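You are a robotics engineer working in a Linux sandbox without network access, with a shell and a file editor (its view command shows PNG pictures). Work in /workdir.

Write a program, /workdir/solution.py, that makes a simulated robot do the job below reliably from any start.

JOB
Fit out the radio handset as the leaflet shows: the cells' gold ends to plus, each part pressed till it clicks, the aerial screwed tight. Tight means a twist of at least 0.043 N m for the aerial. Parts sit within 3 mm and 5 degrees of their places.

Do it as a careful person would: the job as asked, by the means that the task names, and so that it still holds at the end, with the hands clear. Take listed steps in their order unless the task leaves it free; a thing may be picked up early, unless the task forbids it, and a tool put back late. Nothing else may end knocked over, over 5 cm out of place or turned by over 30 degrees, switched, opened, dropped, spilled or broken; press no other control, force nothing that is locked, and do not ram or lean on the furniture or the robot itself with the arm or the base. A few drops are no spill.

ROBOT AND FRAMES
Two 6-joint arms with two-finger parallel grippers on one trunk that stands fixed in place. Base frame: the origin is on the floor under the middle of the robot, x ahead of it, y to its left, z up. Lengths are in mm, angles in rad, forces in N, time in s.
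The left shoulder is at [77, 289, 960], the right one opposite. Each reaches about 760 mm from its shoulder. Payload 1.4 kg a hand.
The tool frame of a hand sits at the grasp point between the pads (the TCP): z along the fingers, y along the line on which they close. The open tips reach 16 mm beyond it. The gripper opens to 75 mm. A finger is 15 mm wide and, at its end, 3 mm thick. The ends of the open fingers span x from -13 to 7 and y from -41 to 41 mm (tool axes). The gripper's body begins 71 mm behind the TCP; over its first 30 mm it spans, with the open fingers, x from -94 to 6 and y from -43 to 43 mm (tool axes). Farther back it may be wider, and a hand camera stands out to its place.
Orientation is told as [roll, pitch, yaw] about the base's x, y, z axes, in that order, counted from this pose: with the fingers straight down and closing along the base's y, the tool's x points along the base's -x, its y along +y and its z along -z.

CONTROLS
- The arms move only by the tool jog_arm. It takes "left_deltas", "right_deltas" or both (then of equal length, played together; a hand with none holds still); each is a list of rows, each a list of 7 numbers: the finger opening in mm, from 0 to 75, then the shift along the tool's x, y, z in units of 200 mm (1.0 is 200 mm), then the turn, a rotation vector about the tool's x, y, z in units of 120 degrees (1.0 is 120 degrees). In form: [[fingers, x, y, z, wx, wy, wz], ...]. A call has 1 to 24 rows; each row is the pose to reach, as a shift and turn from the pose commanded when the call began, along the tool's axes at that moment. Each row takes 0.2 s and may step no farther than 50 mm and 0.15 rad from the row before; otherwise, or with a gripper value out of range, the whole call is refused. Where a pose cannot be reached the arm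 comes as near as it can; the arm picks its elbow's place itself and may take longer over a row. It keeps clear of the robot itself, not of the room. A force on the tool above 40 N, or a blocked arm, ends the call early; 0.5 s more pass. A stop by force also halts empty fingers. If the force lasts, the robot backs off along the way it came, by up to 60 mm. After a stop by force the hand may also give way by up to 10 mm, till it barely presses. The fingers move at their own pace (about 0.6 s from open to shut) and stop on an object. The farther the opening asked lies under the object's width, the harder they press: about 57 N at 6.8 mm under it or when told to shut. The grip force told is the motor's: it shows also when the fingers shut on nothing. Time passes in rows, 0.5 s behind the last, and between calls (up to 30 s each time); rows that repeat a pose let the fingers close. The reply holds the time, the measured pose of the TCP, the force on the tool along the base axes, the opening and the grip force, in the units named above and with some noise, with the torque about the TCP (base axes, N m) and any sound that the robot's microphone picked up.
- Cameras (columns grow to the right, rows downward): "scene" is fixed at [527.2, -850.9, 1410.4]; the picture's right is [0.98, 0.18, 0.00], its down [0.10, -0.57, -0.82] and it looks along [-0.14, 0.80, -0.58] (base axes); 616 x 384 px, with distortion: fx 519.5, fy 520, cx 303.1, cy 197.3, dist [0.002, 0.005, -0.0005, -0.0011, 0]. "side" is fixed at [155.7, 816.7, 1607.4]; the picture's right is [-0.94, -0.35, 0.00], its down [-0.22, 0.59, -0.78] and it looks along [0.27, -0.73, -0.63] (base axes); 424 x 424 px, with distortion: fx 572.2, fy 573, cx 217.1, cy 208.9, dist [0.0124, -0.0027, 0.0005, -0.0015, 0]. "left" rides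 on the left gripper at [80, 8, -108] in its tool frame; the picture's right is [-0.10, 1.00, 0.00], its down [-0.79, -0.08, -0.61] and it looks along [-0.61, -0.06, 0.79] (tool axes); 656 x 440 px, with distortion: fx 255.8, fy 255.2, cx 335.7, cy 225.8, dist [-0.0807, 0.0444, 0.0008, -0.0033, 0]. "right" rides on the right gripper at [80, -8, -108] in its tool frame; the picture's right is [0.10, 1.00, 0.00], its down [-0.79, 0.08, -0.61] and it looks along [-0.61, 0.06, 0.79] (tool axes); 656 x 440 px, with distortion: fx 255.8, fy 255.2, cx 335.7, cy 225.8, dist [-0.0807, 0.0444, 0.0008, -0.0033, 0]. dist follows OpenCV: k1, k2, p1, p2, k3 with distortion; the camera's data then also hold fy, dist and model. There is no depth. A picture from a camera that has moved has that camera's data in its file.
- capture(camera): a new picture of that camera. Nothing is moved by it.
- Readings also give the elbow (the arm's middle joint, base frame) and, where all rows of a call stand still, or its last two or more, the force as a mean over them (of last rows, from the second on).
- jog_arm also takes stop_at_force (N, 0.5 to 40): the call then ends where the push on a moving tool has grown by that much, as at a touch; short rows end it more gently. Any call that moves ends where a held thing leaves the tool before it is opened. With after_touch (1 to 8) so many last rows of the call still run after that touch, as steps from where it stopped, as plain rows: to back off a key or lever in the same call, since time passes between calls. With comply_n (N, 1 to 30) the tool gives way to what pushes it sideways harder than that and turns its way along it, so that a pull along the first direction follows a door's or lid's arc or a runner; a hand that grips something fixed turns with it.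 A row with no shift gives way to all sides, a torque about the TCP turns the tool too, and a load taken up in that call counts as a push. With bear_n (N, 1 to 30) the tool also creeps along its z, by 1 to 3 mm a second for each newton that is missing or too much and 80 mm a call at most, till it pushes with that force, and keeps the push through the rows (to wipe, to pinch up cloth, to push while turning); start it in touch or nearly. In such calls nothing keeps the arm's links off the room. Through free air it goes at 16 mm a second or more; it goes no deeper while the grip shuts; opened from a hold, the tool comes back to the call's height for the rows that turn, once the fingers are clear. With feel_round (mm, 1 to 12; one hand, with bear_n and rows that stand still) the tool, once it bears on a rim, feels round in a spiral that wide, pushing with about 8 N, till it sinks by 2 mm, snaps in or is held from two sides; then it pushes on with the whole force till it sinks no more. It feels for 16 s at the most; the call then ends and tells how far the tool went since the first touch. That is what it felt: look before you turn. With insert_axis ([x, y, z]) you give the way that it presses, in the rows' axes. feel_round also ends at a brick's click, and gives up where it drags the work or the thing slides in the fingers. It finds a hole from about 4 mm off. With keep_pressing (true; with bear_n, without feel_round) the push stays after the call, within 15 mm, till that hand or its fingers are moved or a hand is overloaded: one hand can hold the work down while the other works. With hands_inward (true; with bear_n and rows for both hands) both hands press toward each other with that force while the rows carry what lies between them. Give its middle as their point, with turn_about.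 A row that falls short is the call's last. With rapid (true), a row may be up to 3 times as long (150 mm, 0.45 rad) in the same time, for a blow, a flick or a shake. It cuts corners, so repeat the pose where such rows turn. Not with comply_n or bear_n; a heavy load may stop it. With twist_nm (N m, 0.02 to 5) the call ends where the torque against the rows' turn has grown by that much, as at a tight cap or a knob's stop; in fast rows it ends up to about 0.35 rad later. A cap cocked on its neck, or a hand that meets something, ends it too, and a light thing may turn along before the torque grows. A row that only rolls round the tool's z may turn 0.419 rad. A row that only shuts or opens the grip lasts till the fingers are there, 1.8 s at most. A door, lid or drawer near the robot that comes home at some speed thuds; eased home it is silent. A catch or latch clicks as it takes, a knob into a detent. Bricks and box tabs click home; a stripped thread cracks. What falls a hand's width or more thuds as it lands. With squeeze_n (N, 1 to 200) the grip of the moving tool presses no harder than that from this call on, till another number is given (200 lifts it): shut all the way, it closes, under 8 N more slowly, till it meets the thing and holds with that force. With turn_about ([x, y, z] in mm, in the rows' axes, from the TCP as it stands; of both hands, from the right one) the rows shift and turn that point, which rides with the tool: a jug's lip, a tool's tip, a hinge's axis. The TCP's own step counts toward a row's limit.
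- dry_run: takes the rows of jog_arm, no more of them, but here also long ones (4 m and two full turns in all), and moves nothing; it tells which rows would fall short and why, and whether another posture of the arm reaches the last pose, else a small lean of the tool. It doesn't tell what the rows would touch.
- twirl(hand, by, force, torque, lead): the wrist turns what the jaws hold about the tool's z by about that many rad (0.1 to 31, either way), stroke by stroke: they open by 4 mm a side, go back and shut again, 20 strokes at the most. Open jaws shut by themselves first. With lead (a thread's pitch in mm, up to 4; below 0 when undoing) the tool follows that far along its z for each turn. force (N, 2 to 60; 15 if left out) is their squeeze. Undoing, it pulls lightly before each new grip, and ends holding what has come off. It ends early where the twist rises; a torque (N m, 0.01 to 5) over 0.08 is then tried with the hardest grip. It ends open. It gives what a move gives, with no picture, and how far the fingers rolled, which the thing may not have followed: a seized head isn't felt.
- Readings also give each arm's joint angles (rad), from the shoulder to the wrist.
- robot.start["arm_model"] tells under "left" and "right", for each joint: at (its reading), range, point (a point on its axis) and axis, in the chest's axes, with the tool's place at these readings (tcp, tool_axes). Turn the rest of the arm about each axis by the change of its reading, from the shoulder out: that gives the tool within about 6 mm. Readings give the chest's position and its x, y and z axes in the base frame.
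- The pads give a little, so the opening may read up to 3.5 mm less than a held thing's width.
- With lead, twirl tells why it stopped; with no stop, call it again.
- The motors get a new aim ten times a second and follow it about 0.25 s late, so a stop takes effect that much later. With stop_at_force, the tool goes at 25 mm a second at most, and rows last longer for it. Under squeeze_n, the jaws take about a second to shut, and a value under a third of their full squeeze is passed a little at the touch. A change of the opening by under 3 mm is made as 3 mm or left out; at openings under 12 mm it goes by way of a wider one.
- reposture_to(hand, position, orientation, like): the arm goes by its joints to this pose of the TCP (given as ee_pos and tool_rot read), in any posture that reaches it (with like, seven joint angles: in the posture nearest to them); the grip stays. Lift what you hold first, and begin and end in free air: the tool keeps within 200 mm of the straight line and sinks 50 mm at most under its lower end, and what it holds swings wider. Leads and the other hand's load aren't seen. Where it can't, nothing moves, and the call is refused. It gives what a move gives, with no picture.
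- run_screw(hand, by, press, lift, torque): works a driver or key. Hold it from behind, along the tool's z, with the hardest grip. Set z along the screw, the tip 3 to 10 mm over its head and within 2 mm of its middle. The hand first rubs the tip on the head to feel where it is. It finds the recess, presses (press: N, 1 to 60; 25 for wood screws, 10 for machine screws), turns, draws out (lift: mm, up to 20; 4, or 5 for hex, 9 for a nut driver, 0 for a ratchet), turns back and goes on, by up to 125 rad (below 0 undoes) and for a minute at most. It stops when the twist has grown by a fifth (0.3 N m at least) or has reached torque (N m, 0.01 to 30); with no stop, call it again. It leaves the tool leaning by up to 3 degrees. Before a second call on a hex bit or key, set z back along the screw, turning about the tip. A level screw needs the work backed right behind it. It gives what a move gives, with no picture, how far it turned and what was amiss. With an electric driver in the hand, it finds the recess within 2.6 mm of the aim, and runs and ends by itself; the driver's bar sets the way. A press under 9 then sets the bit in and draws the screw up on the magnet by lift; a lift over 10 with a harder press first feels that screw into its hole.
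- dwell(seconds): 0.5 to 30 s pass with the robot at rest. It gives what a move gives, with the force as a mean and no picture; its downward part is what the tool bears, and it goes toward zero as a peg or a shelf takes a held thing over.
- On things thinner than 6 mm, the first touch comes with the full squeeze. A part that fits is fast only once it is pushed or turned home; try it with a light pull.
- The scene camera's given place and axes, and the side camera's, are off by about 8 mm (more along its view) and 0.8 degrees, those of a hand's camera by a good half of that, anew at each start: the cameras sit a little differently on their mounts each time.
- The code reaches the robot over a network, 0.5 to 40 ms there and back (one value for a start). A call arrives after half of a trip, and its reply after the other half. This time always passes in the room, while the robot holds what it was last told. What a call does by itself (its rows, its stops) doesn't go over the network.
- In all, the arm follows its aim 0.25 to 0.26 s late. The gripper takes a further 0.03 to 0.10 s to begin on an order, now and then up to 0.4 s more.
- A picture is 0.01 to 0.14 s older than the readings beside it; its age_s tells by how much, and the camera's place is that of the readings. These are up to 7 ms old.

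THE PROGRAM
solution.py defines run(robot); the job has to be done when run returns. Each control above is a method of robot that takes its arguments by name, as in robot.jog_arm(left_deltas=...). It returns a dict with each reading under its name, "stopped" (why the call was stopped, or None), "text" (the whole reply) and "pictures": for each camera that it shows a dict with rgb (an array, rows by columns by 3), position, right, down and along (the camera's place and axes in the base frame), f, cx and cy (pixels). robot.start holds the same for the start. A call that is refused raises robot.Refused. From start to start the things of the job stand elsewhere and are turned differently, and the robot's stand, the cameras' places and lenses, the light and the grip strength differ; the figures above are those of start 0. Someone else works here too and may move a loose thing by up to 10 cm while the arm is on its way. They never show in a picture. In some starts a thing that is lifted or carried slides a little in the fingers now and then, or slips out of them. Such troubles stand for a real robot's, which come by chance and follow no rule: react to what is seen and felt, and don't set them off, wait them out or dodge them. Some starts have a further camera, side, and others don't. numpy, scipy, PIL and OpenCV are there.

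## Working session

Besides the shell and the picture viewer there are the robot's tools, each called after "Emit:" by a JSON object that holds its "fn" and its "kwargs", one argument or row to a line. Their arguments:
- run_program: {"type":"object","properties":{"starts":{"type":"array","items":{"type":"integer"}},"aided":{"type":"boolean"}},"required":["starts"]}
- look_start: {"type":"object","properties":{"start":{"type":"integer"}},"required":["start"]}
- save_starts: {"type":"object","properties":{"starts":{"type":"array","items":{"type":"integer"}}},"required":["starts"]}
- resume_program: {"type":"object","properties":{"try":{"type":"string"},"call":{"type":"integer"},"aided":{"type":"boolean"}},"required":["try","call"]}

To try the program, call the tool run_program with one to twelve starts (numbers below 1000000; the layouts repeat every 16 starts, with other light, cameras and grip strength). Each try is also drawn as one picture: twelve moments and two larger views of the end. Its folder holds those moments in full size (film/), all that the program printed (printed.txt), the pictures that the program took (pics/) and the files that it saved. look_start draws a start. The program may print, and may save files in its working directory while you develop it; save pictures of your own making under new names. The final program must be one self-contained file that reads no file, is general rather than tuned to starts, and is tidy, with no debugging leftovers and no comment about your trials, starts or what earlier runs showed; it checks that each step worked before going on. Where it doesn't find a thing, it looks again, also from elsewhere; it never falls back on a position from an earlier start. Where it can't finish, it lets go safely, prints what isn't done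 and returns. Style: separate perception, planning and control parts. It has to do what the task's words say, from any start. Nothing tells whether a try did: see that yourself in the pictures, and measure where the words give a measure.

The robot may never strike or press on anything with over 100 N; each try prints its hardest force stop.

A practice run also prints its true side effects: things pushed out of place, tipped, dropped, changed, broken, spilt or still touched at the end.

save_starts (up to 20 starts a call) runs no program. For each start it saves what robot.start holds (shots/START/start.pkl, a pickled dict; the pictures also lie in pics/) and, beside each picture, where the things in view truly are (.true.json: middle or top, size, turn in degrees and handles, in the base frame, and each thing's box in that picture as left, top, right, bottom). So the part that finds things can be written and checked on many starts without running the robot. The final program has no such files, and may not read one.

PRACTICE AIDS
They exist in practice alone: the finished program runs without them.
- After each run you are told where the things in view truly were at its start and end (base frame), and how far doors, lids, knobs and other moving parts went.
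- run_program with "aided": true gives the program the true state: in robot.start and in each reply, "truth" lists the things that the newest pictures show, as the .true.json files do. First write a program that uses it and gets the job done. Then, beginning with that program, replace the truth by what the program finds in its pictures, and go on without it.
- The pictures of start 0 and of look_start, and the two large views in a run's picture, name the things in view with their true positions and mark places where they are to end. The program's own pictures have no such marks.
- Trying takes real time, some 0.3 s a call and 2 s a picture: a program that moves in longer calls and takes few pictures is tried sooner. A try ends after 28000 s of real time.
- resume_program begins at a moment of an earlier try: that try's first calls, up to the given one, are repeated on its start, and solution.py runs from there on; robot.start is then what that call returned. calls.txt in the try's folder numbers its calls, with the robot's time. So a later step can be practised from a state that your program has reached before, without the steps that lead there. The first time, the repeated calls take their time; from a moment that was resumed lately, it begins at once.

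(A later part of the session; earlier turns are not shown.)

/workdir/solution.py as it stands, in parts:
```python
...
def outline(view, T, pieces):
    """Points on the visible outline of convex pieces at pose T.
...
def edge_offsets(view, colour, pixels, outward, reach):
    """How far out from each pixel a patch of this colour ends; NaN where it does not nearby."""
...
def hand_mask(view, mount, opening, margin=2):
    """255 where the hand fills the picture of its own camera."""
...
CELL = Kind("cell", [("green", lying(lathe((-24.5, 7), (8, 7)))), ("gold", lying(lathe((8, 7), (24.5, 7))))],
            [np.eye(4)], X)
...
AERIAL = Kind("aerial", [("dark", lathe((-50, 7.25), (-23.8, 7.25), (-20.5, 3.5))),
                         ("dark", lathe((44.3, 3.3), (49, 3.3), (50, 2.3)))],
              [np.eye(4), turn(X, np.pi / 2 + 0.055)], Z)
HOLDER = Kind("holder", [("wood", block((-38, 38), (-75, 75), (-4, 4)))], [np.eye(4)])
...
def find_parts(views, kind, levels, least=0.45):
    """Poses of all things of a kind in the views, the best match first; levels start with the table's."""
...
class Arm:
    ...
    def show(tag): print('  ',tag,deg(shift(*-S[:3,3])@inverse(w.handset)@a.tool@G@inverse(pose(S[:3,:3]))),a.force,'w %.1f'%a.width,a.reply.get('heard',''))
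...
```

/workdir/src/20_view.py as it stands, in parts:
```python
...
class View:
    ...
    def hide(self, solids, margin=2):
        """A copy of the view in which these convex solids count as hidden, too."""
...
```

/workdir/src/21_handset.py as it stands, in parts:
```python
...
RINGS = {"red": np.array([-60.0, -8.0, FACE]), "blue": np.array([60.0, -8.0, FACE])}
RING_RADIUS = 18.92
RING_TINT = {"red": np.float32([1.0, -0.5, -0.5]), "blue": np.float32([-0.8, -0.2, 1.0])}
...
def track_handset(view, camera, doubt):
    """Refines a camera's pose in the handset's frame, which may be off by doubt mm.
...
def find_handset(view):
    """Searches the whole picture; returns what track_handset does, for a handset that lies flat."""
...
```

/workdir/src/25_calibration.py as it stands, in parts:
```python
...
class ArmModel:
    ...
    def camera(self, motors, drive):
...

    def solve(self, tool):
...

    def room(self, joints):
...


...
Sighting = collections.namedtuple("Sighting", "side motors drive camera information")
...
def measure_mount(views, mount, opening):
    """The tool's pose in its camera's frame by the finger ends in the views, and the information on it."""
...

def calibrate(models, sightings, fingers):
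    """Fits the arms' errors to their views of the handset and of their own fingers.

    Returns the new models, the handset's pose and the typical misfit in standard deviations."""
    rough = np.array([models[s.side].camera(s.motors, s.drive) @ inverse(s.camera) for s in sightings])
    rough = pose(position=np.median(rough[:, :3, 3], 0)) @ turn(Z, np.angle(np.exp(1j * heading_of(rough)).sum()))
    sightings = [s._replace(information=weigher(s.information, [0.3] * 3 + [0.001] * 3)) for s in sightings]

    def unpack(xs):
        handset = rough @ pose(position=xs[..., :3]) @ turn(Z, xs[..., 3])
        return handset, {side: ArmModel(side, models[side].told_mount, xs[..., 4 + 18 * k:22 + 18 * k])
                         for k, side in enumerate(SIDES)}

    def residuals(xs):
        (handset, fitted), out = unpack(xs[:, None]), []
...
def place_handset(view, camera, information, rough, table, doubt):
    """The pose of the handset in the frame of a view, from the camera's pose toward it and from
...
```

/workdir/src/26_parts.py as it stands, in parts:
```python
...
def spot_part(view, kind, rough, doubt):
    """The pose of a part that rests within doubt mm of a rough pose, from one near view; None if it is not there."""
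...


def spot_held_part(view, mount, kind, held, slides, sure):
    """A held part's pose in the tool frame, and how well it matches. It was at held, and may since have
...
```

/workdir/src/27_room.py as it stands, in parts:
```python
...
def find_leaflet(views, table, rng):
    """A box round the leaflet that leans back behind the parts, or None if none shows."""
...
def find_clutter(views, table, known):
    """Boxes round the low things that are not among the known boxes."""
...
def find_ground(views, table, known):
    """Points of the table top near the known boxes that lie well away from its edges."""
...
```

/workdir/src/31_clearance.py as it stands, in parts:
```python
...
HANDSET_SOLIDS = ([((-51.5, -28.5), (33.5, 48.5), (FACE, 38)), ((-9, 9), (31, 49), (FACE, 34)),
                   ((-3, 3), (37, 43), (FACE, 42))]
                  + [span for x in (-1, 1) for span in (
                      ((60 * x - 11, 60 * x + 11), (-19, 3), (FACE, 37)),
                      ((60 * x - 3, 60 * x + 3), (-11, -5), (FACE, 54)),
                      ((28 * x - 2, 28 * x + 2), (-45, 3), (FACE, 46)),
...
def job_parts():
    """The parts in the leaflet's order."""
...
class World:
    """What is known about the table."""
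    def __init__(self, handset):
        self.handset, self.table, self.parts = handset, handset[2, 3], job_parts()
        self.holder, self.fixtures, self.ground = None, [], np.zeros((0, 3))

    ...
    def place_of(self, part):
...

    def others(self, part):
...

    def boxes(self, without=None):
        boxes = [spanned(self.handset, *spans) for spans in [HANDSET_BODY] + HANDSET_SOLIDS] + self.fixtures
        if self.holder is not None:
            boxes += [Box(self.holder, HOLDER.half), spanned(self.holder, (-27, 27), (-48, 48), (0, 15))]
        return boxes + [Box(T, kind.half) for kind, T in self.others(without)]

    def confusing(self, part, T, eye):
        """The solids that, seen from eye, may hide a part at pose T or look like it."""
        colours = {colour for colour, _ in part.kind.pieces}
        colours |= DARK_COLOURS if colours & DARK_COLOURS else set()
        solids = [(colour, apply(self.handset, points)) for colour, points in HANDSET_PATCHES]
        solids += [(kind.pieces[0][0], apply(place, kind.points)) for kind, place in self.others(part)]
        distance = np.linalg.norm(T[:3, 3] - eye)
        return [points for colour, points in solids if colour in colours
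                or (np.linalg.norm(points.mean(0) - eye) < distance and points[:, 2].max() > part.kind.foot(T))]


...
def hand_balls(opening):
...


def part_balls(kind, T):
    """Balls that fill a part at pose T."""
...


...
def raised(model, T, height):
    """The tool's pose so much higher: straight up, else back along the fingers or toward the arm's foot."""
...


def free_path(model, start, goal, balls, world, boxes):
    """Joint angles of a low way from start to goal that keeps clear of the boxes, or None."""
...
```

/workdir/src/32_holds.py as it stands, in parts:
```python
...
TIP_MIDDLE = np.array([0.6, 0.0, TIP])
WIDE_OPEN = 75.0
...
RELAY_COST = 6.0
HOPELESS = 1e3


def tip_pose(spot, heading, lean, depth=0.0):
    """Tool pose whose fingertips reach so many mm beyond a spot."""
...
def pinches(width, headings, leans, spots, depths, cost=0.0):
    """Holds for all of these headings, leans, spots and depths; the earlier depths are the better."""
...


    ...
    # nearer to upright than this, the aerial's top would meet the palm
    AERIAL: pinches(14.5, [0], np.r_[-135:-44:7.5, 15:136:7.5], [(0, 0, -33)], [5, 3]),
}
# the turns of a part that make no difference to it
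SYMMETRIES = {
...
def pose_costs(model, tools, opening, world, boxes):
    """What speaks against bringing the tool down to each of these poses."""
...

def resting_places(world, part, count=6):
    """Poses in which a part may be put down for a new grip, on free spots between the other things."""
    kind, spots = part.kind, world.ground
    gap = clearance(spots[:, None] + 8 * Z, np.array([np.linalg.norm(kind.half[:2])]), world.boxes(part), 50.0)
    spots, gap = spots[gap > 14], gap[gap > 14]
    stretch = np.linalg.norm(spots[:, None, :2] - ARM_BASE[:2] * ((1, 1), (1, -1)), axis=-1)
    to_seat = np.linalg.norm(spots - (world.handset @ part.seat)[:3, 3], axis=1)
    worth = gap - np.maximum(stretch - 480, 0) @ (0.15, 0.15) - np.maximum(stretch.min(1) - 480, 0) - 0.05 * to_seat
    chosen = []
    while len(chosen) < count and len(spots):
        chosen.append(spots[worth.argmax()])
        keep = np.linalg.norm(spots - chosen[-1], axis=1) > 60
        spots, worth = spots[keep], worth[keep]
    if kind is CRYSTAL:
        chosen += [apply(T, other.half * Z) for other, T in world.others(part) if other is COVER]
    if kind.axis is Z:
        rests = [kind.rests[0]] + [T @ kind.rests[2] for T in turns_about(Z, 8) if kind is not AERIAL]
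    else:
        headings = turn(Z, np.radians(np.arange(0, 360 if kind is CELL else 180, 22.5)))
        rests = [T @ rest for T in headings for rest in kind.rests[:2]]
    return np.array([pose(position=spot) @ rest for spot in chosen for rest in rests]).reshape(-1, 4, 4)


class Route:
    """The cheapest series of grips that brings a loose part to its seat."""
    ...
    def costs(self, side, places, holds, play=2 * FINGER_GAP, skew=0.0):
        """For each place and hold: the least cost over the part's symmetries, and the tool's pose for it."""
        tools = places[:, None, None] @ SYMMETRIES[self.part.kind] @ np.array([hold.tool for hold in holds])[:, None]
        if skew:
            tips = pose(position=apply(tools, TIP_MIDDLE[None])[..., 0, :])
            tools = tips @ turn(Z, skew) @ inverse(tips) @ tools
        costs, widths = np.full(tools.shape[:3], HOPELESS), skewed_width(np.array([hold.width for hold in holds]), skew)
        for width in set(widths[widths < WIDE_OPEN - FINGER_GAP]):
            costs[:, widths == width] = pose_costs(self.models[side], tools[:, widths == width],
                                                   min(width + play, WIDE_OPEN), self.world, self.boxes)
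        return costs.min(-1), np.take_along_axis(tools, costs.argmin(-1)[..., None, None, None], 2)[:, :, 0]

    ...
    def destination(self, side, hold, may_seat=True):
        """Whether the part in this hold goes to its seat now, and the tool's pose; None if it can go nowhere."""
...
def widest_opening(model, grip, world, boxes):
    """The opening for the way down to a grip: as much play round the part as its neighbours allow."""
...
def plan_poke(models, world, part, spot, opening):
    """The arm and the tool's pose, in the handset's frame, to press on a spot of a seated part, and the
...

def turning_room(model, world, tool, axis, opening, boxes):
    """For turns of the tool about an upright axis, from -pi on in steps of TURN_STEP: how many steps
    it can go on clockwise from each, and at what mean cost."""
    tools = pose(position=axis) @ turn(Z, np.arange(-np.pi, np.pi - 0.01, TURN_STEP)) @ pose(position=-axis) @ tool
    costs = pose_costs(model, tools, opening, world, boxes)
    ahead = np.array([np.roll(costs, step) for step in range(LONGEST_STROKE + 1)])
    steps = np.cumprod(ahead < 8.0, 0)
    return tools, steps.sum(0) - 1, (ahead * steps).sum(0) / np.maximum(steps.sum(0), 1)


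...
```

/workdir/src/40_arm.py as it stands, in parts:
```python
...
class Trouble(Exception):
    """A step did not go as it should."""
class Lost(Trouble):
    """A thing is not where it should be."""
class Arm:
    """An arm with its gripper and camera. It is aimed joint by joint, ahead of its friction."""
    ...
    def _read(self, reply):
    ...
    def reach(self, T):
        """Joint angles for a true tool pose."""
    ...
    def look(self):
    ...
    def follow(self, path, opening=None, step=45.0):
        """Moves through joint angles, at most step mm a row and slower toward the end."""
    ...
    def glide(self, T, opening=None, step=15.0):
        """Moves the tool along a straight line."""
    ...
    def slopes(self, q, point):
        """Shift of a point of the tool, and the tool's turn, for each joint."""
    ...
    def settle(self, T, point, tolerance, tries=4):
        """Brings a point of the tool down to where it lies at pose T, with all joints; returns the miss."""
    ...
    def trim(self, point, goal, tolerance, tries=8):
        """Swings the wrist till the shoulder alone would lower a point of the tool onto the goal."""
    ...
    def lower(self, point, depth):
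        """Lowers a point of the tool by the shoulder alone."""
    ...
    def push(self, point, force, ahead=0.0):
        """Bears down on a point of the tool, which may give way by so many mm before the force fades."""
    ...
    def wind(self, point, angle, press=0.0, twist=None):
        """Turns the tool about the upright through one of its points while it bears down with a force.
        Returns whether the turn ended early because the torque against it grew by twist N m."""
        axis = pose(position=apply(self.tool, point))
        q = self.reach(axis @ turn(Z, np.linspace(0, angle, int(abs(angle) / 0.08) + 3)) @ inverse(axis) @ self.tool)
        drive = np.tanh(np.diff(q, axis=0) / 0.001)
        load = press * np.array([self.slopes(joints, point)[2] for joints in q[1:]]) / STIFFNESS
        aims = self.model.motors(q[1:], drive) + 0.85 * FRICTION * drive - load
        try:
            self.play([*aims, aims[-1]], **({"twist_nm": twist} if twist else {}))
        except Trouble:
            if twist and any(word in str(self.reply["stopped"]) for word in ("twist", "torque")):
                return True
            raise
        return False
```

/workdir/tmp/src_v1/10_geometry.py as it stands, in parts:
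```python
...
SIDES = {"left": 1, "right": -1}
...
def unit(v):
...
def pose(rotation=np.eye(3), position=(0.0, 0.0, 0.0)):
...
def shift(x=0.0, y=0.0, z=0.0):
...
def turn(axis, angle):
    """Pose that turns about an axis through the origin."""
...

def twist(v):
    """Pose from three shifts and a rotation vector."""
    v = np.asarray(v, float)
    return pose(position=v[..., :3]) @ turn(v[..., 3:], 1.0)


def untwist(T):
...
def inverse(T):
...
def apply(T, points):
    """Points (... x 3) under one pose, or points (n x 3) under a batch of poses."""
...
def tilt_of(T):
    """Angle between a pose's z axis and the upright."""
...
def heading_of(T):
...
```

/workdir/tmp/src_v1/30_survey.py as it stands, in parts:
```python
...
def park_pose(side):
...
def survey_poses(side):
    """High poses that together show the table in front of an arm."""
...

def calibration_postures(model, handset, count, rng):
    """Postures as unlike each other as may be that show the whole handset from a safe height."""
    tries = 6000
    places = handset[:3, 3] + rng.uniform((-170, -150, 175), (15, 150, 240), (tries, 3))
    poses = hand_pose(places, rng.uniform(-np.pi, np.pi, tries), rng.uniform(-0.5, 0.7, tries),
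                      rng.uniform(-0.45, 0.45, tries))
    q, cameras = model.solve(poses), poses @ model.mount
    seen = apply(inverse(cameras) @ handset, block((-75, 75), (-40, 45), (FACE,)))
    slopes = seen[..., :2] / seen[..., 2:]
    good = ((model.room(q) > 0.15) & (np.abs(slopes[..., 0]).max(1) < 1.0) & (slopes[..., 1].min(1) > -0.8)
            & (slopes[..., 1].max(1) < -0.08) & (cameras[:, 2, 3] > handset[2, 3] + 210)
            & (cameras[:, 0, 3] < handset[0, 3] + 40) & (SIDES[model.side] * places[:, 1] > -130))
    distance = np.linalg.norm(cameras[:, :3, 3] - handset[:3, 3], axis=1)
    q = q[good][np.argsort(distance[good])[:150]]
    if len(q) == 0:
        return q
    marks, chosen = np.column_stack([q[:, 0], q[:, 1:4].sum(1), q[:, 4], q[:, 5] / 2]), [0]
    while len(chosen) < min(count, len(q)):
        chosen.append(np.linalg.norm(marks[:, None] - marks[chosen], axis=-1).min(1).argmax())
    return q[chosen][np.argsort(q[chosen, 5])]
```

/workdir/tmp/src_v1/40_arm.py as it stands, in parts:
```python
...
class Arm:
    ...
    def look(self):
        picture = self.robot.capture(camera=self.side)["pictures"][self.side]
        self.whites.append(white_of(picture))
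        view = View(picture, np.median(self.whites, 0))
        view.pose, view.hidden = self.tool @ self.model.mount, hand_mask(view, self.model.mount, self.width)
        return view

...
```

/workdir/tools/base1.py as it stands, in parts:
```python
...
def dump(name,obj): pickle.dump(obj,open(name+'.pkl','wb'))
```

```bash
cd /workdir; cat > src/45_bench.py <<'EOF'
# ======================================================================================
# Control: getting about, and keeping track of the table
# ======================================================================================

Shot = collections.namedtuple("Shot", "side motors drive view")


class Load:
    """A part between the fingers."""

    def __init__(self, part, hold, held, width):
        self.part, self.hold, self.held, self.width = part, hold, held, width
        self.sure, self.downs = False, []


class Bench:
    """The two arms at the table, and what they know about it."""

    def __init__(self, robot):
        self.arms = {side: Arm(robot, side) for side in SIDES}
        self.arm, self.load, self.world, self.rng = self.arms["right"], None, None, np.random.default_rng(0)
        self.parked = set()

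    @property
    def models(self):
        return {side: arm.model for side, arm in self.arms.items()}

    def use(self, side):
        """Makes an arm the working one, with the other out of its way."""
        if self.arm.side != side:
            self.park()
        self.arm = self.arms[side]
        self.parked.discard(side)
        return self.arm

    def park(self):
        if self.arm.side not in self.parked:
            self.travel(park_pose(self.arm.side))
            self.parked.add(self.arm.side)

    def travel(self, T, opening=None):
        """Moves the working hand, with its load, round the things on the table to pose T."""
        arm, load, path = self.arm, self.load, [self.arm.reach(T)]
        if self.world:
            balls = hand_balls(max(arm.width, opening or 0.0))
            if load:
                balls = np.vstack([balls, part_balls(load.part.kind, load.held)])
            path = free_path(arm.model, arm.joints, path[0], balls, self.world, self.world.boxes(load and load.part))
        if path is None:
            raise Trouble("there is no free way for the %s hand" % arm.side)
        arm.follow(path, opening)

    def rise(self, height, opening=None):
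        self.arm.glide(raised(self.arm.model, self.arm.tool, height), opening)

    def past_load(self, view):
        """The view without the load."""
        return view.hide([apply(self.arm.tool @ self.load.held, self.load.part.kind.points)]) if self.load else view

    def tour(self, side, postures):
        """Shots from these high postures of an arm."""
        arm, gate, shots = self.use(side), survey_poses(side)[1], []
        self.travel(gate, None if self.load else WIDE_OPEN)
        for q in postures:
            arm.follow([q])
            view = self.past_load(arm.look())
            shots.append(Shot(side, arm.motors, arm.drive, view))
        arm.follow([arm.reach(gate)])
        return shots

    def survey(self, stray=0.0):
        """Shots of the whole table, from poses that stray by so many mm from the usual ones."""
        shots = []
        for side in [self.arm.side] + [side for side in SIDES if side != self.arm.side and not self.load]:
            shots += self.tour(side, survey_postures(self.models[side], stray, self.rng))
        return shots

    def close_survey(self, handset):
        """Shots of the handset from all sides."""
        return [shot for side in sorted(SIDES, key=lambda side: side != self.arm.side)
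                for shot in self.tour(side, calibration_postures(self.models[side], handset, 8, self.rng))]

    def get_ready(self):
        """Learns where the hands truly are, and where the things lie."""
        for arm in self.arms.values():
            arm.follow([arm.reach(park_pose(arm.side))])
        for attempt in range(4):
            shots = self.survey(40.0 * attempt)
            if not (sightings := sight_handset(shots)):
                continue
            near = self.close_survey(calibrate(self.models, sightings, {})[1])
            shots, sightings = shots + near, sightings + sight_handset(near)
            fingers = {side: measure_mount([shot.view for shot in shots if shot.side == side], model.told_mount,
                                           WIDE_OPEN) for side, model in self.models.items()}
            models, handset, misfit = calibrate(self.models, sightings, fingers)
            #D print("calibrated", len(sightings), "misfit %.2f" % misfit, handset[:3, 3], np.degrees(heading_of(handset)), [bool(f) for f in fingers.values()])
            if misfit < 2.2 + attempt:
                break
        else:
            raise Trouble("the handset was not found")
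        for side, arm in self.arms.items():
            arm.model = models[side]
        for side, motors, drive, view in shots:
            view.pose = models[side].camera(motors, drive)
            view.hidden = hand_mask(view, models[side].mount, WIDE_OPEN)
        self.world = World(handset)
        self.world.take_stock([shot.view for shot in shots], self.rng)

    def look_round(self, attempt):
        """Finds the handset and the loose parts anew."""
        shots = self.survey(25.0 * min(attempt, 3))
        if attempt and not self.load:
            shots += self.close_survey(self.world.handset)
        sightings = sight_handset(shots)
        if sightings:
            self.world.handset = mean_handset(self.models, sightings, self.world.table)
        if not self.load:
            self.world.take_stock([shot.view for shot in shots], self.rng, 0.07 * min(attempt, 3))

    def see_handset(self, view, doubt):
        """Updates the handset's pose from a near view. Returns how far it had moved, None if it does not show."""
        world, view = self.world, self.past_load(view)
        view = view.hide([apply(T, kind.points) for kind, T in world.others(self.load and self.load.part)])
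        found = track_handset(view, inverse(world.handset) @ view.pose, max(doubt, 3.0))
        if found is None and doubt > 3:
            found, doubt = find_handset(view), 100.0
        #D if found is None: print("    handset not seen"); snap("nohandset", view)
        if found is None:
            return None
        before, world.handset = world.handset, place_handset(view, *found, world.handset, world.table, doubt)
        #D log("    handset moved", deg(inverse(before) @ world.handset))
        return np.linalg.norm(apply(world.handset, RING_PLACES) - apply(before, RING_PLACES), axis=1).max()

    def see_part(self, part, doubt):
        """Updates a loose part's pose from a new view. Returns how far it had moved, None if it does not show."""
        view = self.arm.look()
        view = view.hide(self.world.confusing(part, part.pose, view.pose[:3, 3]))
        found = spot_part(view, part.kind, part.pose, doubt)
        #D snap("part", view, [(part.pose if found is None else found, part.kind.pieces)]); log("    part", None if found is None else deg(shift(*-part.pose[:3, 3]) @ found @ inverse(pose(part.pose[:3, :3]))))
        if found is None:
            return None
        before, part.pose = part.pose, found
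        return np.linalg.norm((found - before)[:3, 3])

    def see_load(self, view):
        """Updates how the load sits between the fingers; returns how far it had slid."""
        arm, load = self.arm, self.load
        self.feel_load()
        view = view.hide(self.world.confusing(load.part, arm.tool @ load.held, view.pose[:3, 3]))
        before, load.downs = load.held, load.downs[-1:] + [-arm.tool[2, :3]]
        load.held, match = spot_held_part(view, arm.model.mount, load.part.kind, before, load.downs, load.sure)
        load.sure = match > 0.6
        #D snap("held", view, [(arm.tool @ load.held, load.part.kind.pieces)]); log("    held %.2f" % match, (load.held - before)[:3, 3], np.degrees(untwist(load.held @ inverse(before))[3:]), "w %.1f" % arm.width)
        return np.linalg.norm((load.held - before)[:3, 3])

    def feel_load(self):
        """Checks by the fingers' opening that the load is still there."""
        load = self.load
        if load and self.arm.width < load.width - 3.0:
            self.load, load.part.pose = None, None
            raise Lost("the %s slipped out of the fingers" % load.part.name)


EOF
cat > src/50_job.py <<'EOF'
# ======================================================================================
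# Control: the steps of the job
# ======================================================================================

# where to try a seat that the part does not enter: along the camera's line of sight, and across it
SEARCH = [(0, 0), (1.3, 0), (-1.3, 0), (0, 1.2), (0, -1.2), (2.6, 0), (-2.6, 0), (1.5, 1.5), (-1.5, -1.5),
          (1.5, -1.5), (-1.5, 1.5), (4, 0), (-4, 0)]
PRESSES, POKES = (10, 16, 22, 28), (8, 14, 20, 25, 30, 35)
SCREW_PRESS, SCREW_SQUEEZE, SCREW_TWIST = 4.0, 28.0, 0.07


def headroom(part):
    """How far the open fingers have to rise from a grip to be clear of the part."""
    return 90.0 if part.kind is AERIAL else 40.0


def foot_of(kind, T, held):
    """The point under the middle of a held part that has pose T, in the tool's frame."""
    return apply(held @ inverse(T), np.append(T[:2, 3], kind.foot(T)))


def hover(arm, T, point, height):
    """Brings the tool so far over pose T that the shoulder alone would lower a point of it into place."""
    way = arm.slopes(arm.reach(T), point)[:3, 1]
    return arm.settle(pose(position=height * way / way[2]) @ T, point, 1.5)


def let_go(bench, part, opening):
    bench.load = None
    bench.arm.grip(opening)
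    bench.rise(headroom(part))


def take(bench, part, failed):
    """Grips a loose part and lifts it."""
    world = bench.world
    grip = Route(bench.models, world, part).grip(failed)
    if grip is None:
        raise Lost("the %s cannot be gripped where it lies" % part.name)
    failed.append(grip)
    arm, planned = bench.use(grip.side), inverse(part.pose) @ grip.tool
    opening = widest_opening(arm.model, grip, world, world.boxes(part))
    #D print("  take", part.name, grip.side, "cost %.1f lean %.0f skew %.1f opening %.0f" % (grip.cost, lean(grip.tool), grip.skew, opening), part.pose[:3, 3])
    bench.travel(raised(arm.model, grip.tool, headroom(part)), opening)
    if bench.see_part(part, 5.0) is None:
        raise Lost("the %s is not where it was" % part.name)
    arm.glide(shift(z=14) @ part.pose @ planned)
    for _ in range(3):
        arm.settle(part.pose @ planned, TIP_MIDDLE, 1.5)
        bench.see_part(part, 1.5)
        if np.linalg.norm(apply(arm.tool, TIP_MIDDLE) - apply(part.pose @ planned, TIP_MIDDLE)) < 2.5:
            break
    arm.grip(0)
    #D log("    width %.1f of %.1f" % (arm.width, grip.hold.width), deg(inverse(part.pose @ planned) @ arm.tool))
    if not -5.0 < arm.width - grip.hold.width < 2.0:
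        let_go(bench, part, opening)
        raise Trouble("the fingers did not close squarely on the %s" % part.name)
    failed.pop()
    if grip.skew:
        tips = pose(position=apply(arm.tool, TIP_MIDDLE))
        part.pose = tips @ turn(Z, grip.skew) @ inverse(tips) @ part.pose
        return let_go(bench, part, opening)
    bench.load = Load(part, grip.hold, squared(inverse(arm.tool) @ part.pose, inverse(planned)), arm.width)
    bench.rise(35)
    bench.see_load(arm.look())


def deliver(bench, part, may_seat):
    """Brings the load to its seat, or to a place from which it can be gripped better."""
    arm, load = bench.arm, bench.load
    choice = Route(bench.models, bench.world, part).destination(
        arm.side, load.hold._replace(tool=inverse(load.held)), may_seat)
    if choice is None:
        raise Trouble("there is no way to set the %s down" % part.name)
    seats, tool = choice
    #D print("  deliver", part.name, "seat" if seats else "relay", "lean %.0f" % lean(tool), tool[:3, 3])
    (insert if seats else put_down)(bench, part, tool)


def put_down(bench, part, tool):
    arm, load = bench.arm, bench.load
    place = tool @ load.held
    bench.travel(raised(arm.model, tool, 25))
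    bench.see_load(arm.look())
    foot = foot_of(part.kind, place, load.held)
    hover(arm, place @ inverse(load.held), foot, 2.0)
    arm.lower(foot, 4.0)
    part.pose = pose(place[:3, :3], np.append((arm.tool @ load.held)[:2, 3], place[2, 3]))
    let_go(bench, part, load.hold.width + 8)


def see_seat(bench, T):
    """Looks at the handset from over pose T; returns how far the handset had moved."""
    for height in (35, 80, 130):
        bench.travel(raised(bench.arm.model, T, height))
        view = bench.arm.look()
        if bench.load:
            bench.see_load(view)
        if (moved := bench.see_handset(view, 6.0)) is not None:
            return moved
    raise Lost("the handset is not where it was")


def insert(bench, part, tool):
    """Sets the load into its seat and presses or turns it on as far as the hold allows."""
    arm, load, world, first_turn = bench.arm, bench.load, bench.world, 0.0
    if part.kind is AERIAL:
        tool, first_turn, _ = best_stroke(arm.model, world, part, tool)
    seat = inverse(world.handset) @ tool @ load.held
    if see_seat(bench, shift(z=part.travel) @ tool) > 12:
        return

    def tool_at(height, offset=np.zeros(3)):
        return pose(position=offset) @ world.handset @ shift(z=height) @ seat @ inverse(load.held)

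    def height():
        return (inverse(world.handset) @ arm.tool @ load.held - seat)[2, 3]

    clicks = arm.clicks
    arm.glide(tool_at(part.travel + 16))
    for along, across in SEARCH:
        sight = unit(((tool_at(0) @ load.held) - (tool_at(0) @ arm.model.mount))[:3, 3] * (1, 1, 0))
        offset = along * sight + across * np.cross(Z, sight)
        for _ in range(2):
            foot = foot_of(part.kind, seat, load.held)
            hover(arm, tool_at(part.travel, offset), foot, 3.0)
            view = arm.look()
            if bench.see_load(view) + (bench.see_handset(view, 1.5) or 0.0) < 2.0:
                break
        foot = foot_of(part.kind, seat, load.held)
        mouth = apply(tool_at(part.travel, offset), foot)
        arm.trim(foot, mouth, 0.35)
        #D show = lambda tag: log("   ", tag, deg(shift(*-seat[:3, 3]) @ inverse(world.handset) @ arm.tool @ load.held @ inverse(pose(seat[:3, :3]))), arm.force, "w %.1f" % arm.width, arm.reply.get("heard", "")); show("trimmed")
        arm.lower(foot, apply(arm.tool, foot)[2] - mouth[2] + 2.5)
        #D show("lowered")
        arm.glide(shift(z=-2 - height()) @ arm.tool, step=4.0)
        #D show("sunk"); print("    try", along, across, "height %.1f" % height())
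        if height() < part.entered or arm.clicks > clicks:
            break
        bench.rise(part.travel + 12 - height())
    else:
        raise Trouble("the %s does not enter its seat" % part.name)
    bench.load, part.seated = None, True
    if part.kind is AERIAL:
        arm.wind(foot, -first_turn, SCREW_PRESS)
    elif part.kind is not CELL:
        for force in PRESSES:
            if arm.clicks == clicks:
                arm.push(foot, force, np.clip(height(), 0, 5))
                #D show(force)
    part.fitted = part.kind is not AERIAL and arm.clicks > clicks
    arm.push(foot, 0)
    let_go(bench, part, load.hold.width + 6)


def poke(bench, part, along):
    """Presses a seated part home with the fingertips, so many mm along it from its middle."""
    world, opening = bench.world, 6.0 * (part.kind is CELL)
    plan = plan_poke(bench.models, world, part, apply(part.seat, (along, 0, part.kind.half[2])), opening)
    if plan is None:
        raise Trouble("there is no way to press on the %s" % part.name)
    side, tool, point = plan
    arm = bench.use(side)
    #D print("  poke", part.name, side, along, "lean %.0f" % lean(tool))
    bench.travel(raised(arm.model, world.handset @ tool, 35), opening)
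    if see_seat(bench, world.handset @ tool) > 12:
        return
    top, clicks = apply(world.handset @ tool, point), arm.clicks
    arm.glide(shift(z=part.entered + 14) @ world.handset @ tool)
    hover(arm, world.handset @ tool, point, part.entered + 2)
    arm.trim(point, top, 0.5)
    arm.lower(point, part.entered + 2)
    for force in POKES:
        if arm.clicks > clicks or apply(arm.tool, point)[2] < top[2] - 6:
            break
        arm.push(point, force, 2.0)
        #D log("   ", force, apply(inverse(world.handset) @ arm.tool, point) - apply(tool, point), arm.force, arm.reply.get("heard", ""))
    part.fitted = arm.clicks > clicks
    arm.push(point, 0)
    bench.rise(35)


def screw(bench, part):
    """Turns the seated aerial on, stroke by stroke, till the twist has twice risen at a stop."""
    world = bench.world
    plan = plan_stroke(bench.models, world, part)
    if plan is None:
        raise Trouble("there is no room to turn the aerial")
    side, tool, angle = plan
    arm, stops = bench.use(side), 0
    #D print("  screw", side, "angle %.0f lean %.0f" % (np.degrees(angle), lean(tool)))
    bench.travel(raised(arm.model, world.handset @ tool, headroom(part)), SCREW_OPENING)
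    if (bench.see_handset(arm.look(), 6.0) or 0.0) > 12:
        return
    arm.glide(shift(z=14) @ world.handset @ tool)
    for count in range(int(7 * 2 * np.pi / angle)):
        bench.see_handset(arm.look(), 2.0)
        axis = apply(world.handset @ part.seat, AERIAL_GRIP)
        arm.settle(world.handset @ tool, TIP_MIDDLE, 1.5)
        arm.grip(0, squeeze_n=SCREW_SQUEEZE)
        if abs(arm.width - 13.5) > 3.5:
            part.seated, part.pose = False, None
            raise Lost("the aerial is not on its stud")
        stalled = arm.wind(apply(inverse(arm.tool), axis) * (1, 0, 1), -angle, SCREW_PRESS, SCREW_TWIST)
        #D log("    stroke", count, "w %.1f" % arm.width, stalled, "turned %.0f" % np.degrees(untwist(arm.tool @ inverse(world.handset @ tool))[5]), np.array(arm.reply[side + "_wrist_torque"]), arm.force, arm.reply["stopped"], arm.reply.get("heard", ""))
        stops = stops + 1 if stalled else 0
        arm.grip(SCREW_OPENING, squeeze_n=200)
        if stops == 2:
            part.fitted = True
            break
        turned = untwist(arm.tool @ inverse(world.handset @ tool))[5]
        arm.follow(arm.reach(about(axis, np.linspace(turned, 0, 9)) @ shift(z=4) @ world.handset @ tool))
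    bench.rise(headroom(part))


def recover(bench, part):
    """Gets the working hand clear after a step that went wrong."""
    try:
        bench.feel_load()
    except Lost:
        pass
    arm = bench.arm
    if not bench.load:
        arm.grip(arm.width + 8, squeeze_n=200)
    if arm.tool[2, 3] < bench.world.table + 110:
        bench.rise(headroom(part))


def fit(bench, part):
    """Works on a part till it is fitted; raises Trouble if that does not succeed."""
    failed, lost, searches, misses, pokes = [], False, 0, 0, itertools.cycle(poke_spots(part))
    last = Trouble("the %s did not click" % part.name)
    for _ in range(30):
        try:
            if lost or not (bench.load or part.seated or part.pose is not None):
                #D print("  look round", searches)
                bench.look_round(searches)
                lost, searches = False, searches + 1
            elif bench.load:
                deliver(bench, part, misses % 2 == 0)
            elif not part.seated:
                take(bench, part, failed)
            elif part.kind is AERIAL:
                screw(bench, part)
            else:
                poke(bench, part, next(pokes))
        except Trouble as trouble:
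            #D print("  TROUBLE", trouble, "clock", bench.arm.reply["clock"])
            last, lost, misses = trouble, isinstance(trouble, Lost), misses + 1
            recover(bench, part)
        if part.fitted:
            #D print("FITTED", part.name, "clock", bench.arm.reply["clock"])
            return
        if searches > 5:
            break
    raise last


def run(robot):
    bench = Bench(robot)
    try:
        bench.get_ready()
        for part in bench.world.parts:
            fit(bench, part)
    except Trouble as trouble:
        print("Stopped:", trouble)
    bench.park()
    undone = [part.name for part in (bench.world.parts if bench.world else job_parts()) if not part.fitted]
    print("Not fitted: " + ", ".join(undone) if undone else "The handset is fitted out.")
EOF
python3 - <<'EOF'
import re
def sub(f,a,b,n=1):
    s=open(f).read(); assert s.count(a)>=1,(f,a); open(f,'w').write(s.replace(a,b) if n==0 else s.replace(a,b,n))
sub('src/10_geometry.py','''def twist(v):''','''def about(point, angle):
    """Pose that turns about the upright through a point."""
    return pose(position=point) @ turn(Z, angle) @ pose(position=-point)


def twist(v):''')
sub('src/21_handset.py','''RING_RADIUS = 18.92''','''RING_PLACES = np.array(list(RINGS.values()))
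RING_RADIUS = 18.92''')
sub('src/25_calibration.py','''def calibrate(models, sightings, fingers):''','''def sight_handset(shots):
    return [Sighting(side, motors, drive, *found) for side, motors, drive, view in shots
            if (found := find_handset(view))]


def mean_handset(models, sightings, table=None):
    """The pose of the handset, flat on the table, on which the sightings agree."""
    poses = np.array([models[s.side].camera(s.motors, s.drive) @ inverse(s.camera) for s in sightings])
    x, y, z = np.median(poses[:, :3, 3], 0)
    return shift(x, y, table or z) @ turn(Z, np.angle(np.exp(1j * heading_of(poses)).sum()))


def calibrate(models, sightings, fingers):''')
sub('src/25_calibration.py','''    rough = np.array([models[s.side].camera(s.motors, s.drive) @ inverse(s.camera) for s in sightings])
    rough = pose(position=np.median(rough[:, :3, 3], 0)) @ turn(Z, np.angle(np.exp(1j * heading_of(rough)).sum()))
''','''    rough = mean_handset(models, sightings)
''')
sub('src/30_survey.py','''def calibration_postures(''','''def survey_postures(model, stray, rng):
    """Joint angles for the survey poses, moved at random by up to stray mm."""
    poses = np.array(survey_poses(model.side))
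    moved = pose(position=rng.uniform((-stray, -stray, -0.2 * stray), (0.3 * stray, stray, 0), (len(poses), 3))) @ poses
    moved = model.solve(moved @ turn(Z, rng.uniform(-0.01, 0.01, len(poses)) * stray))
    return np.where(model.room(moved)[:, None] > 0.05, moved, model.solve(poses))


def calibration_postures(''')
sub('src/31_clearance.py','''    def confusing(self, part, T, eye):''','''    def take_stock(self, views, rng, leniency=0.0):
        """Finds the loose parts and what else is in the way."""
        for kind in dict.fromkeys(part.kind for part in self.parts):
            parts = [part for part in self.parts if part.kind is kind]
            loose, seats = [part for part in parts if not part.seated], [self.place_of(p) for p in parts if p.seated]
            found = find_parts(views, kind, self.levels, (0.45 if kind is CELL else 0.62) - leniency) if loose else []
            #D if loose: log("  found", kind.name, [(np.round(T[:3, 3]).tolist(), round(float(m), 2)) for T, m in found])
            found = [T for T, _ in found if all(np.linalg.norm((T - seat)[:3, 3]) > 13 for seat in seats)]
            found = sorted(found[:len(loose)], key=lambda T: T[0, 3])
            for part, T in itertools.zip_longest(loose, found):
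                part.pose = T
        if holders := find_parts(views, HOLDER, self.levels):
            self.holder = holders[0][0]
        self.clutter, self.leaflet = [], self.leaflet or find_leaflet(views, self.table, rng)
        self.ground = find_ground(views, self.table, [box for box in self.boxes() if box is not self.leaflet])
        self.clutter = find_clutter(views, self.table, self.boxes())

    def confusing(self, part, T, eye):''')
sub('src/31_clearance.py','''        self.holder, self.fixtures, self.ground = None, [], np.zeros((0, 3))''','''        self.holder, self.leaflet, self.clutter, self.ground = None, None, [], np.zeros((0, 3))''')
sub('src/31_clearance.py','''+ HANDSET_SOLIDS] + self.fixtures
''','''+ HANDSET_SOLIDS] + self.clutter
        if self.leaflet is not None:
            boxes.append(self.leaflet)
''')
s=open('src/32_holds.py').read()
i=s.index('def turning_room'); 
s=s[:i]+'''def poke_spots(part):
    """Where along a part to press, if pressing its middle is not enough."""
    return (0.0, 0.0) if part.kind.half[0] < 20 else (0.0, 17.0, -17.0)


def best_stroke(model, world, part, tool):
    """Of the turns of a tool pose about the aerial's axis, the one from which the hand can turn on clockwise
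    the best: that pose, the angle of the stroke and its worth."""
    tools = about((world.handset @ part.seat)[:3, 3], np.arange(0, 2 * np.pi - 0.01, TURN_STEP)) @ tool
    costs = pose_costs(model, shift(z=1.0) @ tools, SCREW_OPENING, world, world.boxes(part))
    ahead = np.array([np.roll(costs, step) for step in range(LONGEST_STROKE + 1)])
    open_way = np.cumprod(ahead < 8.0, 0)
    steps = open_way.sum(0) - 1
    worth = steps - 2 * (ahead * open_way).sum(0) / np.maximum(steps + 1, 1)
    best = np.where(steps < 0, -costs - HOPELESS, worth).argmax()
    return tools[best], max(steps[best], 0) * TURN_STEP, worth[best]


def plan_stroke(models, world, part):
    """The arm, the tool's first pose in the handset's frame and the angle of the best stroke for screwing
    the aerial in; None if there is none."""
    options = [(side, *best_stroke(models[side], world, part, world.handset @ shift(z=1.0) @ part.seat @ hold.tool))
               for side in models for hold in SCREW_HOLDS]
    options = [option for option in options if option[2] > 0.35]
    if not options:
        return None
    side, tool, angle, _ = max(options, key=operator.itemgetter(3))
    return side, inverse(world.handset) @ tool, angle


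'''
s=s.replace('''HOPELESS = 1e3
''','''HOPELESS = 1e3
AERIAL_GRIP = np.array([0.0, 0.0, -33.0])
TURN_STEP, LONGEST_STROKE, SCREW_OPENING = np.radians(7.5), 13, 28.0
''')
s=s.replace("[(0, 0, -33)], [5, 3]),\n}\n","[AERIAL_GRIP], [5, 3]),\n}\nSCREW_HOLDS = pinches(14.5, [0], [15, 22, 30, 38, 45], [AERIAL_GRIP], [5])\n")
s=s.replace('''def resting_places(''','''def squared(held, planned):
    """A part's pose in the tool frame once the pads have centred it and lined it up as in the planned pose."""
    swing = untwist(held @ inverse(planned))[4]
    return shift(held[0, 3], planned[1, 3], held[2, 3]) @ turn(Y, swing) @ pose(planned[:3, :3])


def resting_places(''')
s=s.replace('''            tips = pose(position=apply(tools, TIP_MIDDLE[None])[..., 0, :])
            tools = tips @ turn(Z, skew) @ inverse(tips) @ tools
''','''            tools = about(apply(tools, TIP_MIDDLE[None])[..., 0, :], skew) @ tools
''')
open('src/32_holds.py','w').write(s)
sub('src/50_job.py','''        tips = pose(position=apply(arm.tool, TIP_MIDDLE))
        part.pose = tips @ turn(Z, grip.skew) @ inverse(tips) @ part.pose
''','''        part.pose = about(apply(arm.tool, TIP_MIDDLE), grip.skew) @ part.pose
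''')
sub('src/40_arm.py','''        axis = pose(position=apply(self.tool, point))
        q = self.reach(axis @ turn(Z, np.linspace(0, angle, int(abs(angle) / 0.08) + 3)) @ inverse(axis) @ self.tool)
''','''        angles = np.linspace(0, angle, int(abs(angle) / 0.08) + 3)
        q = self.reach(about(apply(self.tool, point), angles) @ self.tool)
''')
EOF
tail -c 300 src/27_room.py | cat -A | tail -3; tail -c 100 src/40_arm.py | cat -A | tail -4
cat > exp/log.py <<'EOF'


import pickle,os,re,time,sys
np.set_printoptions(precision=1,suppress=True,linewidth=190,floatmode='fixed')
_LOG=open('log.txt','w')
def log(*a):
    _LOG.write(' '.join(str(x) for x in a)+'\n'); _LOG.flush()
_print=print
def print(*a):
    log(*a)
    if not str(a[0]).startswith(' ') or 'TROUBLE' in str(a[0]) or 'look round' in str(a[0]):
        if not str(a[0]).startswith(('FITTED','calibrated')): _print(*a)
def u8(rgb): return (np.clip(rgb/1.25,0,1)**.8*255).astype(np.uint8)
NPIC=[0]
def snap(name,v,items=(),zoom=2):
    im=u8(v.rgb); im=np.where(v.hidden[...,None]>0,np.uint8(im*.8+np.array([30,0,30])),im); im=cv2.resize(im,None,fx=zoom,fy=zoom,interpolation=cv2.INTER_CUBIC)
    for T,pcs in items:
        for col,pl,px,o in outline(v,T,pcs):
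            e=edge_offsets(v,col,px,o,3)
            for p,k in zip(px,e): cv2.circle(im,tuple(((p+.5)*zoom-.5).round().astype(int).tolist()),1,(0,255,0) if abs(k)<1.3 else (255,0,255) if k!=k else (255,255,0),-1)
    NPIC[0]+=1; cv2.imwrite('d%03d_%s.jpg'%(NPIC[0],name),im[...,::-1]); log('      [d%03d]'%NPIC[0])
    pickle.dump((dict(focal=v.focal,centre=v.centre,dist=v.dist,pose=v.pose,hidden=v.hidden,rgb=v.rgb.astype(np.float16)),[T for T,_ in items]),open('d%03d_%s.pkl'%(NPIC[0],name),'wb'))
def deg(T): v=untwist(T); return np.r_[v[:3],np.degrees(v[3:])]
def lean(T): return np.degrees(np.pi-tilt_of(T))*np.sign(-T[2,0]+1e-6)
_get_ready=Bench.get_ready
def get_ready(self):
    _get_ready(self); w=self.world
    pickle.dump(dict(H=w.handset,models={s:(a.model.told_mount,a.model.errors,a.whites) for s,a in self.arms.items()},parts=[p.pose for p in w.parts],holder=w.holder,leaflet=w.leaflet and tuple(w.leaflet),clutter=[tuple(b) for b in w.clutter],ground=w.ground),open('world.pkl','wb'))
Bench.get_ready=get_ready
EOF
cat > tools/mk.sh <<'EOF'
#!/bin/bash
# usage: mk.sh [dev [extra files...]]  -> solution.py
cd /workdir
if [ "$1" = dev ]; then shift; cat src/[0-9]*.py exp/log.py "$@" | sed 's/#D //' > solution.py
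else cat src/[0-9]*.py | grep -v '#D ' > solution.py; fi
python3 -m py_compile solution.py && wc -l solution.py
EOF
cat tools/lib.py; tools/mk.sh dev; df -h /workdir | tail -1; du -sh runs
```

```text
    grid, pale = paleness(views, table, 10.0)$
    top = ndimage.binary_fill_holes((pale > 0.6) | within(grid, known, 12))$
    return grid[(ndimage.distance_transform_edt(top, sampling=10.0) > 45) & within(grid, known, 110)]$
            raise$
        return False$
$
$
import glob,sys,pickle,json,time
for f in sorted(glob.glob('/workdir/src/[0-9]*.py')): exec(compile(open(f).read(),f,'exec'))
sys.path.insert(0,'/workdir/tools')
from ld import start,truth,sv
np.set_printoptions(precision=2,suppress=True,linewidth=190)
2121 solution.py
/dev/vda        252G  3.3G   78G   4% /
1.8G	runs
```

```bash
cd /workdir; printf '\n\n' >> src/27_room.py; tools/mk.sh dev
```

```text
2123 solution.py
```

Emit:
{"fn": "run_program", "kwargs": {
  "starts": [0]
}}

```text
start 0: the program crashed; ended at 15 s after 7 calls; force stops 0; side effects: none; picture: runs/028_start0/film.png
truly, at the start (base frame, mm): radio handset middle [512.0, -40.0, 767.0], turned -15.0 degrees; green cell middle [528.0, -178.0, 747.0], turned 19.0 degrees; green cell middle [544.0, -258.0, 747.0], turned -81.0 degrees; cell cover middle [456.0, 128.0, 752.0], turned 62.0 degrees; crystal middle [372.0, -50.0, 744.0], turned 130.0 degrees; red stick knob middle [329.0, 32.0, 750.0], turned 69.0 degrees; blue stick knob middle [362.0, 156.0, 750.0], turned 93.0 degrees; aerial middle [482.0, -198.0, 798.0], turned -77.0 degrees; yellow two-by-two sloped brick middle [405.0, -465.0, 752.0], turned 87.0 degrees; black two-by-two sloped brick middle [405.0, -375.0, 752.0], turned 94.0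 degrees; red two-by-two sloped brick middle [480.0, -465.0, 752.0], turned 92.0 degrees; toy wheel middle [485.0, -561.0, 754.0], turned to 0.0 degrees (shut 0.0, open 360.0); black two-by-two sloped brick middle [480.0, -375.0, 752.0], turned 97.0 degrees; dark grey wheeled base middle [525.0, -610.0, 758.0], turned -90.0 degrees; grey two-by-four building plate middle [555.0, -465.0, 745.0], turned -82.0 degrees; toy wheel middle [565.0, -561.0, 754.0], turned to 0.0 degrees (shut 0.0, open 360.0)
truly, at the end (base frame, mm): radio handset middle [512.0, -40.0, 767.0], turned -15.0 degrees; green cell middle [528.0, -178.0, 747.0], turned 19.0 degrees; green cell middle [544.0, -258.0, 747.0], turned -81.0 degrees; cell cover middle [456.0, 128.0, 752.0], turned 62.0 degrees; crystal middle [372.0, -50.0, 744.0], turned 130.0 degrees; red stick knob middle [329.0, 32.0, 750.0], turned 69.0 degrees; blue stick knob middle [362.0, 156.0, 750.0], turned 93.0 degrees; aerial middle [482.0, -198.0, 798.0], turned -77.0 degrees; cell holder middle [431.0, -210.0, 750.0], turned -77.0 degrees; black two-by-two sloped brick middle [405.0, -375.0, 752.0], turned 94.0 degrees; black two-by-two sloped brick middle [480.0, -375.0, 752.0], turned 97.0 degrees; red two-by-two sloped brick middle [555.0, -375.0, 752.0], turned -90.0 degrees; yellow two-by-two sloped brick middle [405.0, -465.0, 752.0], turned 87.0 degrees; red two-by-two sloped brick middle [480.0, -465.0, 752.0], turned 92.0 degrees; leaflet middle [728.0, -47.0, 873.0], turned -92.0 degrees; grey two-by-four building plate middle [555.0, -465.0, 745.0], turned -82.0 degrees
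truly, parts that move: toy wheel turns from 0 (shut) to 360 (open) degrees: 0 at the start, 0 to 0 on the way, 0 at the end; toy wheel turns from 0 (shut) to 360 (open) degrees: 0 at the start, 0 to 0 on the way, 0 at the end
Traceback (most recent call last):
  File "solution.py", line 2087, in run
    bench.get_ready()
    ~~~~~~~~~~~~~~~^^
  File "solution.py", line 2121, in get_ready
    _get_ready(self); w=self.world
    ~~~~~~~~~~^^^^^^
  File "solution.py", line 1751, in get_ready
    shots = self.survey(40.0 * attempt)
  File "solution.py", line 1738, in survey
    shots += self.tour(side, survey_postures(self.models[side], stray, self.rng))
             ~~~~~~~~~^^^^^^^^^^^^^^^^^^^^^^^^^^^^^^^^^^^^^^^^^^^^^^^^^^^^^^^^^^^
  File "solution.py", line 1729, in tour
    view = self.past_load(arm.look())
                          ~~~~~~~~^^
  File "solution.py", line 1505, in look
    self._read(self.robot.capture(camera=self.side))
    ~~~~~~~~~~^^^^^^^^^^^^^^^^^^^^^^^^^^^^^^^^^^^^^^
  File "solution.py", line 1483, in _read
    rotation = Rotation.from_euler("xyz", reply[side + "_tool_rot"]).as_matrix() @ FINGERS_DOWN
                                          ~~~~~^^^^^^^^^^^^^^^^^^^^
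KeyError: 'right_tool_rot'
```

```bash
cd /workdir; grep -n -A8 "def look" tmp/src_v1/40_arm.py; python3 - <<'EOF'
s=open('/workdir/src/40_arm.py').read()
s=s.replace('''        self._read(self.robot.capture(camera=self.side))
        picture = self.reply["pictures"][self.side]
''','''        picture = self.robot.capture(camera=self.side)["pictures"][self.side]
''')
open('/workdir/src/40_arm.py','w').write(s)
EOF
tools/mk.sh dev; cat runs/027_start12/calls.txt | head -12
```

```text
49:    def look(self):
50-        picture = self.robot.capture(camera=self.side)["pictures"][self.side]
51-        self.whites.append(white_of(picture))
52-        view = View(picture, np.median(self.whites, 0))
53-        view.pose, view.hidden = self.tool @ self.model.mount, hand_mask(view, self.model.mount, self.width)
54-        return view
55-
56-    def regain_aim(self):
57-        """After a stop the robot's aim is no longer known: sets it anew where the tool is."""
2122 solution.py
1 0.8 s reposture_to
2 4.1 s jog_arm
3 4.8 s reposture_to
4 8.9 s jog_arm
5 14.4 s jog_arm
6 15.5 s jog_arm
7 15.5 s capture
8 18.1 s jog_arm
9 20.6 s jog_arm
10 23.1 s jog_arm
11 25.6 s jog_arm
12 28.1 s jog_arm
```

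Emit:
{"fn": "run_program", "kwargs": {
  "starts": [0]
}}

```text
start 0: the program ran to its end; ended at 1032 s after 547 calls; force stops 0; side effects: none; picture: runs/029_start0/film.png
truly, at the start (base frame, mm): radio handset middle [512.0, -40.0, 767.0], turned -15.0 degrees; green cell middle [528.0, -178.0, 747.0], turned 19.0 degrees; green cell middle [544.0, -258.0, 747.0], turned -81.0 degrees; cell cover middle [456.0, 128.0, 752.0], turned 62.0 degrees; crystal middle [372.0, -50.0, 744.0], turned 130.0 degrees; red stick knob middle [329.0, 32.0, 750.0], turned 69.0 degrees; blue stick knob middle [362.0, 156.0, 750.0], turned 93.0 degrees; aerial middle [482.0, -198.0, 798.0], turned -77.0 degrees; yellow two-by-two sloped brick middle [405.0, -465.0, 752.0], turned 87.0 degrees; black two-by-two sloped brick middle [405.0, -375.0, 752.0], turned 94.0 degrees; red two-by-two sloped brick middle [480.0, -465.0, 752.0], turned 92.0 degrees; toy wheel middle [485.0, -561.0, 754.0], turned to 0.0 degrees (shut 0.0, open 360.0); black two-by-two sloped brick middle [480.0, -375.0, 752.0], turned 97.0 degrees; dark grey wheeled base middle [525.0, -610.0, 758.0], turned -90.0 degrees; grey two-by-four building plate middle [555.0, -465.0, 745.0], turned -82.0 degrees; toy wheel middle [565.0, -561.0, 754.0], turned to 0.0 degrees (shut 0.0, open 360.0)
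truly, at the end (base frame, mm): radio handset middle [508.0, -41.0, 767.0], turned -16.0 degrees; green cell middle [507.0, -47.0, 781.0], turned -17.0 degrees; green cell middle [452.0, -104.0, 747.0], turned -16.0 degrees; cell cover middle [456.0, 128.0, 752.0], turned 62.0 degrees; crystal middle [372.0, -50.0, 744.0], turned 130.0 degrees; red stick knob middle [329.0, 32.0, 750.0], turned 69.0 degrees; blue stick knob middle [362.0, 156.0, 750.0], turned 93.0 degrees; aerial middle [480.0, -198.0, 798.0], turned -77.0 degrees; black two-by-two sloped brick middle [405.0, -375.0, 752.0], turned 94.0 degrees; cell holder middle [429.0, -210.0, 750.0], turned -77.0 degrees; black two-by-two sloped brick middle [480.0, -375.0, 752.0], turned 97.0 degrees; yellow two-by-two sloped brick middle [405.0, -465.0, 752.0], turned 87.0 degrees; red two-by-two sloped brick middle [480.0, -465.0, 752.0], turned 92.0 degrees; red two-by-two sloped brick middle [555.0, -375.0, 752.0], turned -90.0 degrees
truly, parts that move: toy wheel turns from 0 (shut) to 360 (open) degrees: 0 at the start, 0 to 0 on the way, 0 at the end; toy wheel turns from 0 (shut) to 360 (open) degrees: 0 at the start, 0 to 0 on the way, 0 at the end; toy wheel turns from 0 (shut) to 360 (open) degrees: 0 at the start, 0 to 0 on the way, 0 at the end
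  TROUBLE the right arm stopped: stopped in row 4 (right hand): the arm was blocked (hand on something outside); the commanded pose is now the measured one clock 319.5
Stopped: the right arm stopped: stopped in row 4 (right hand): the arm was blocked (hand on something outside); the commanded pose is now the measured one
Not fitted: second cell, cover, crystal, red knob, blue knob, aerial
```

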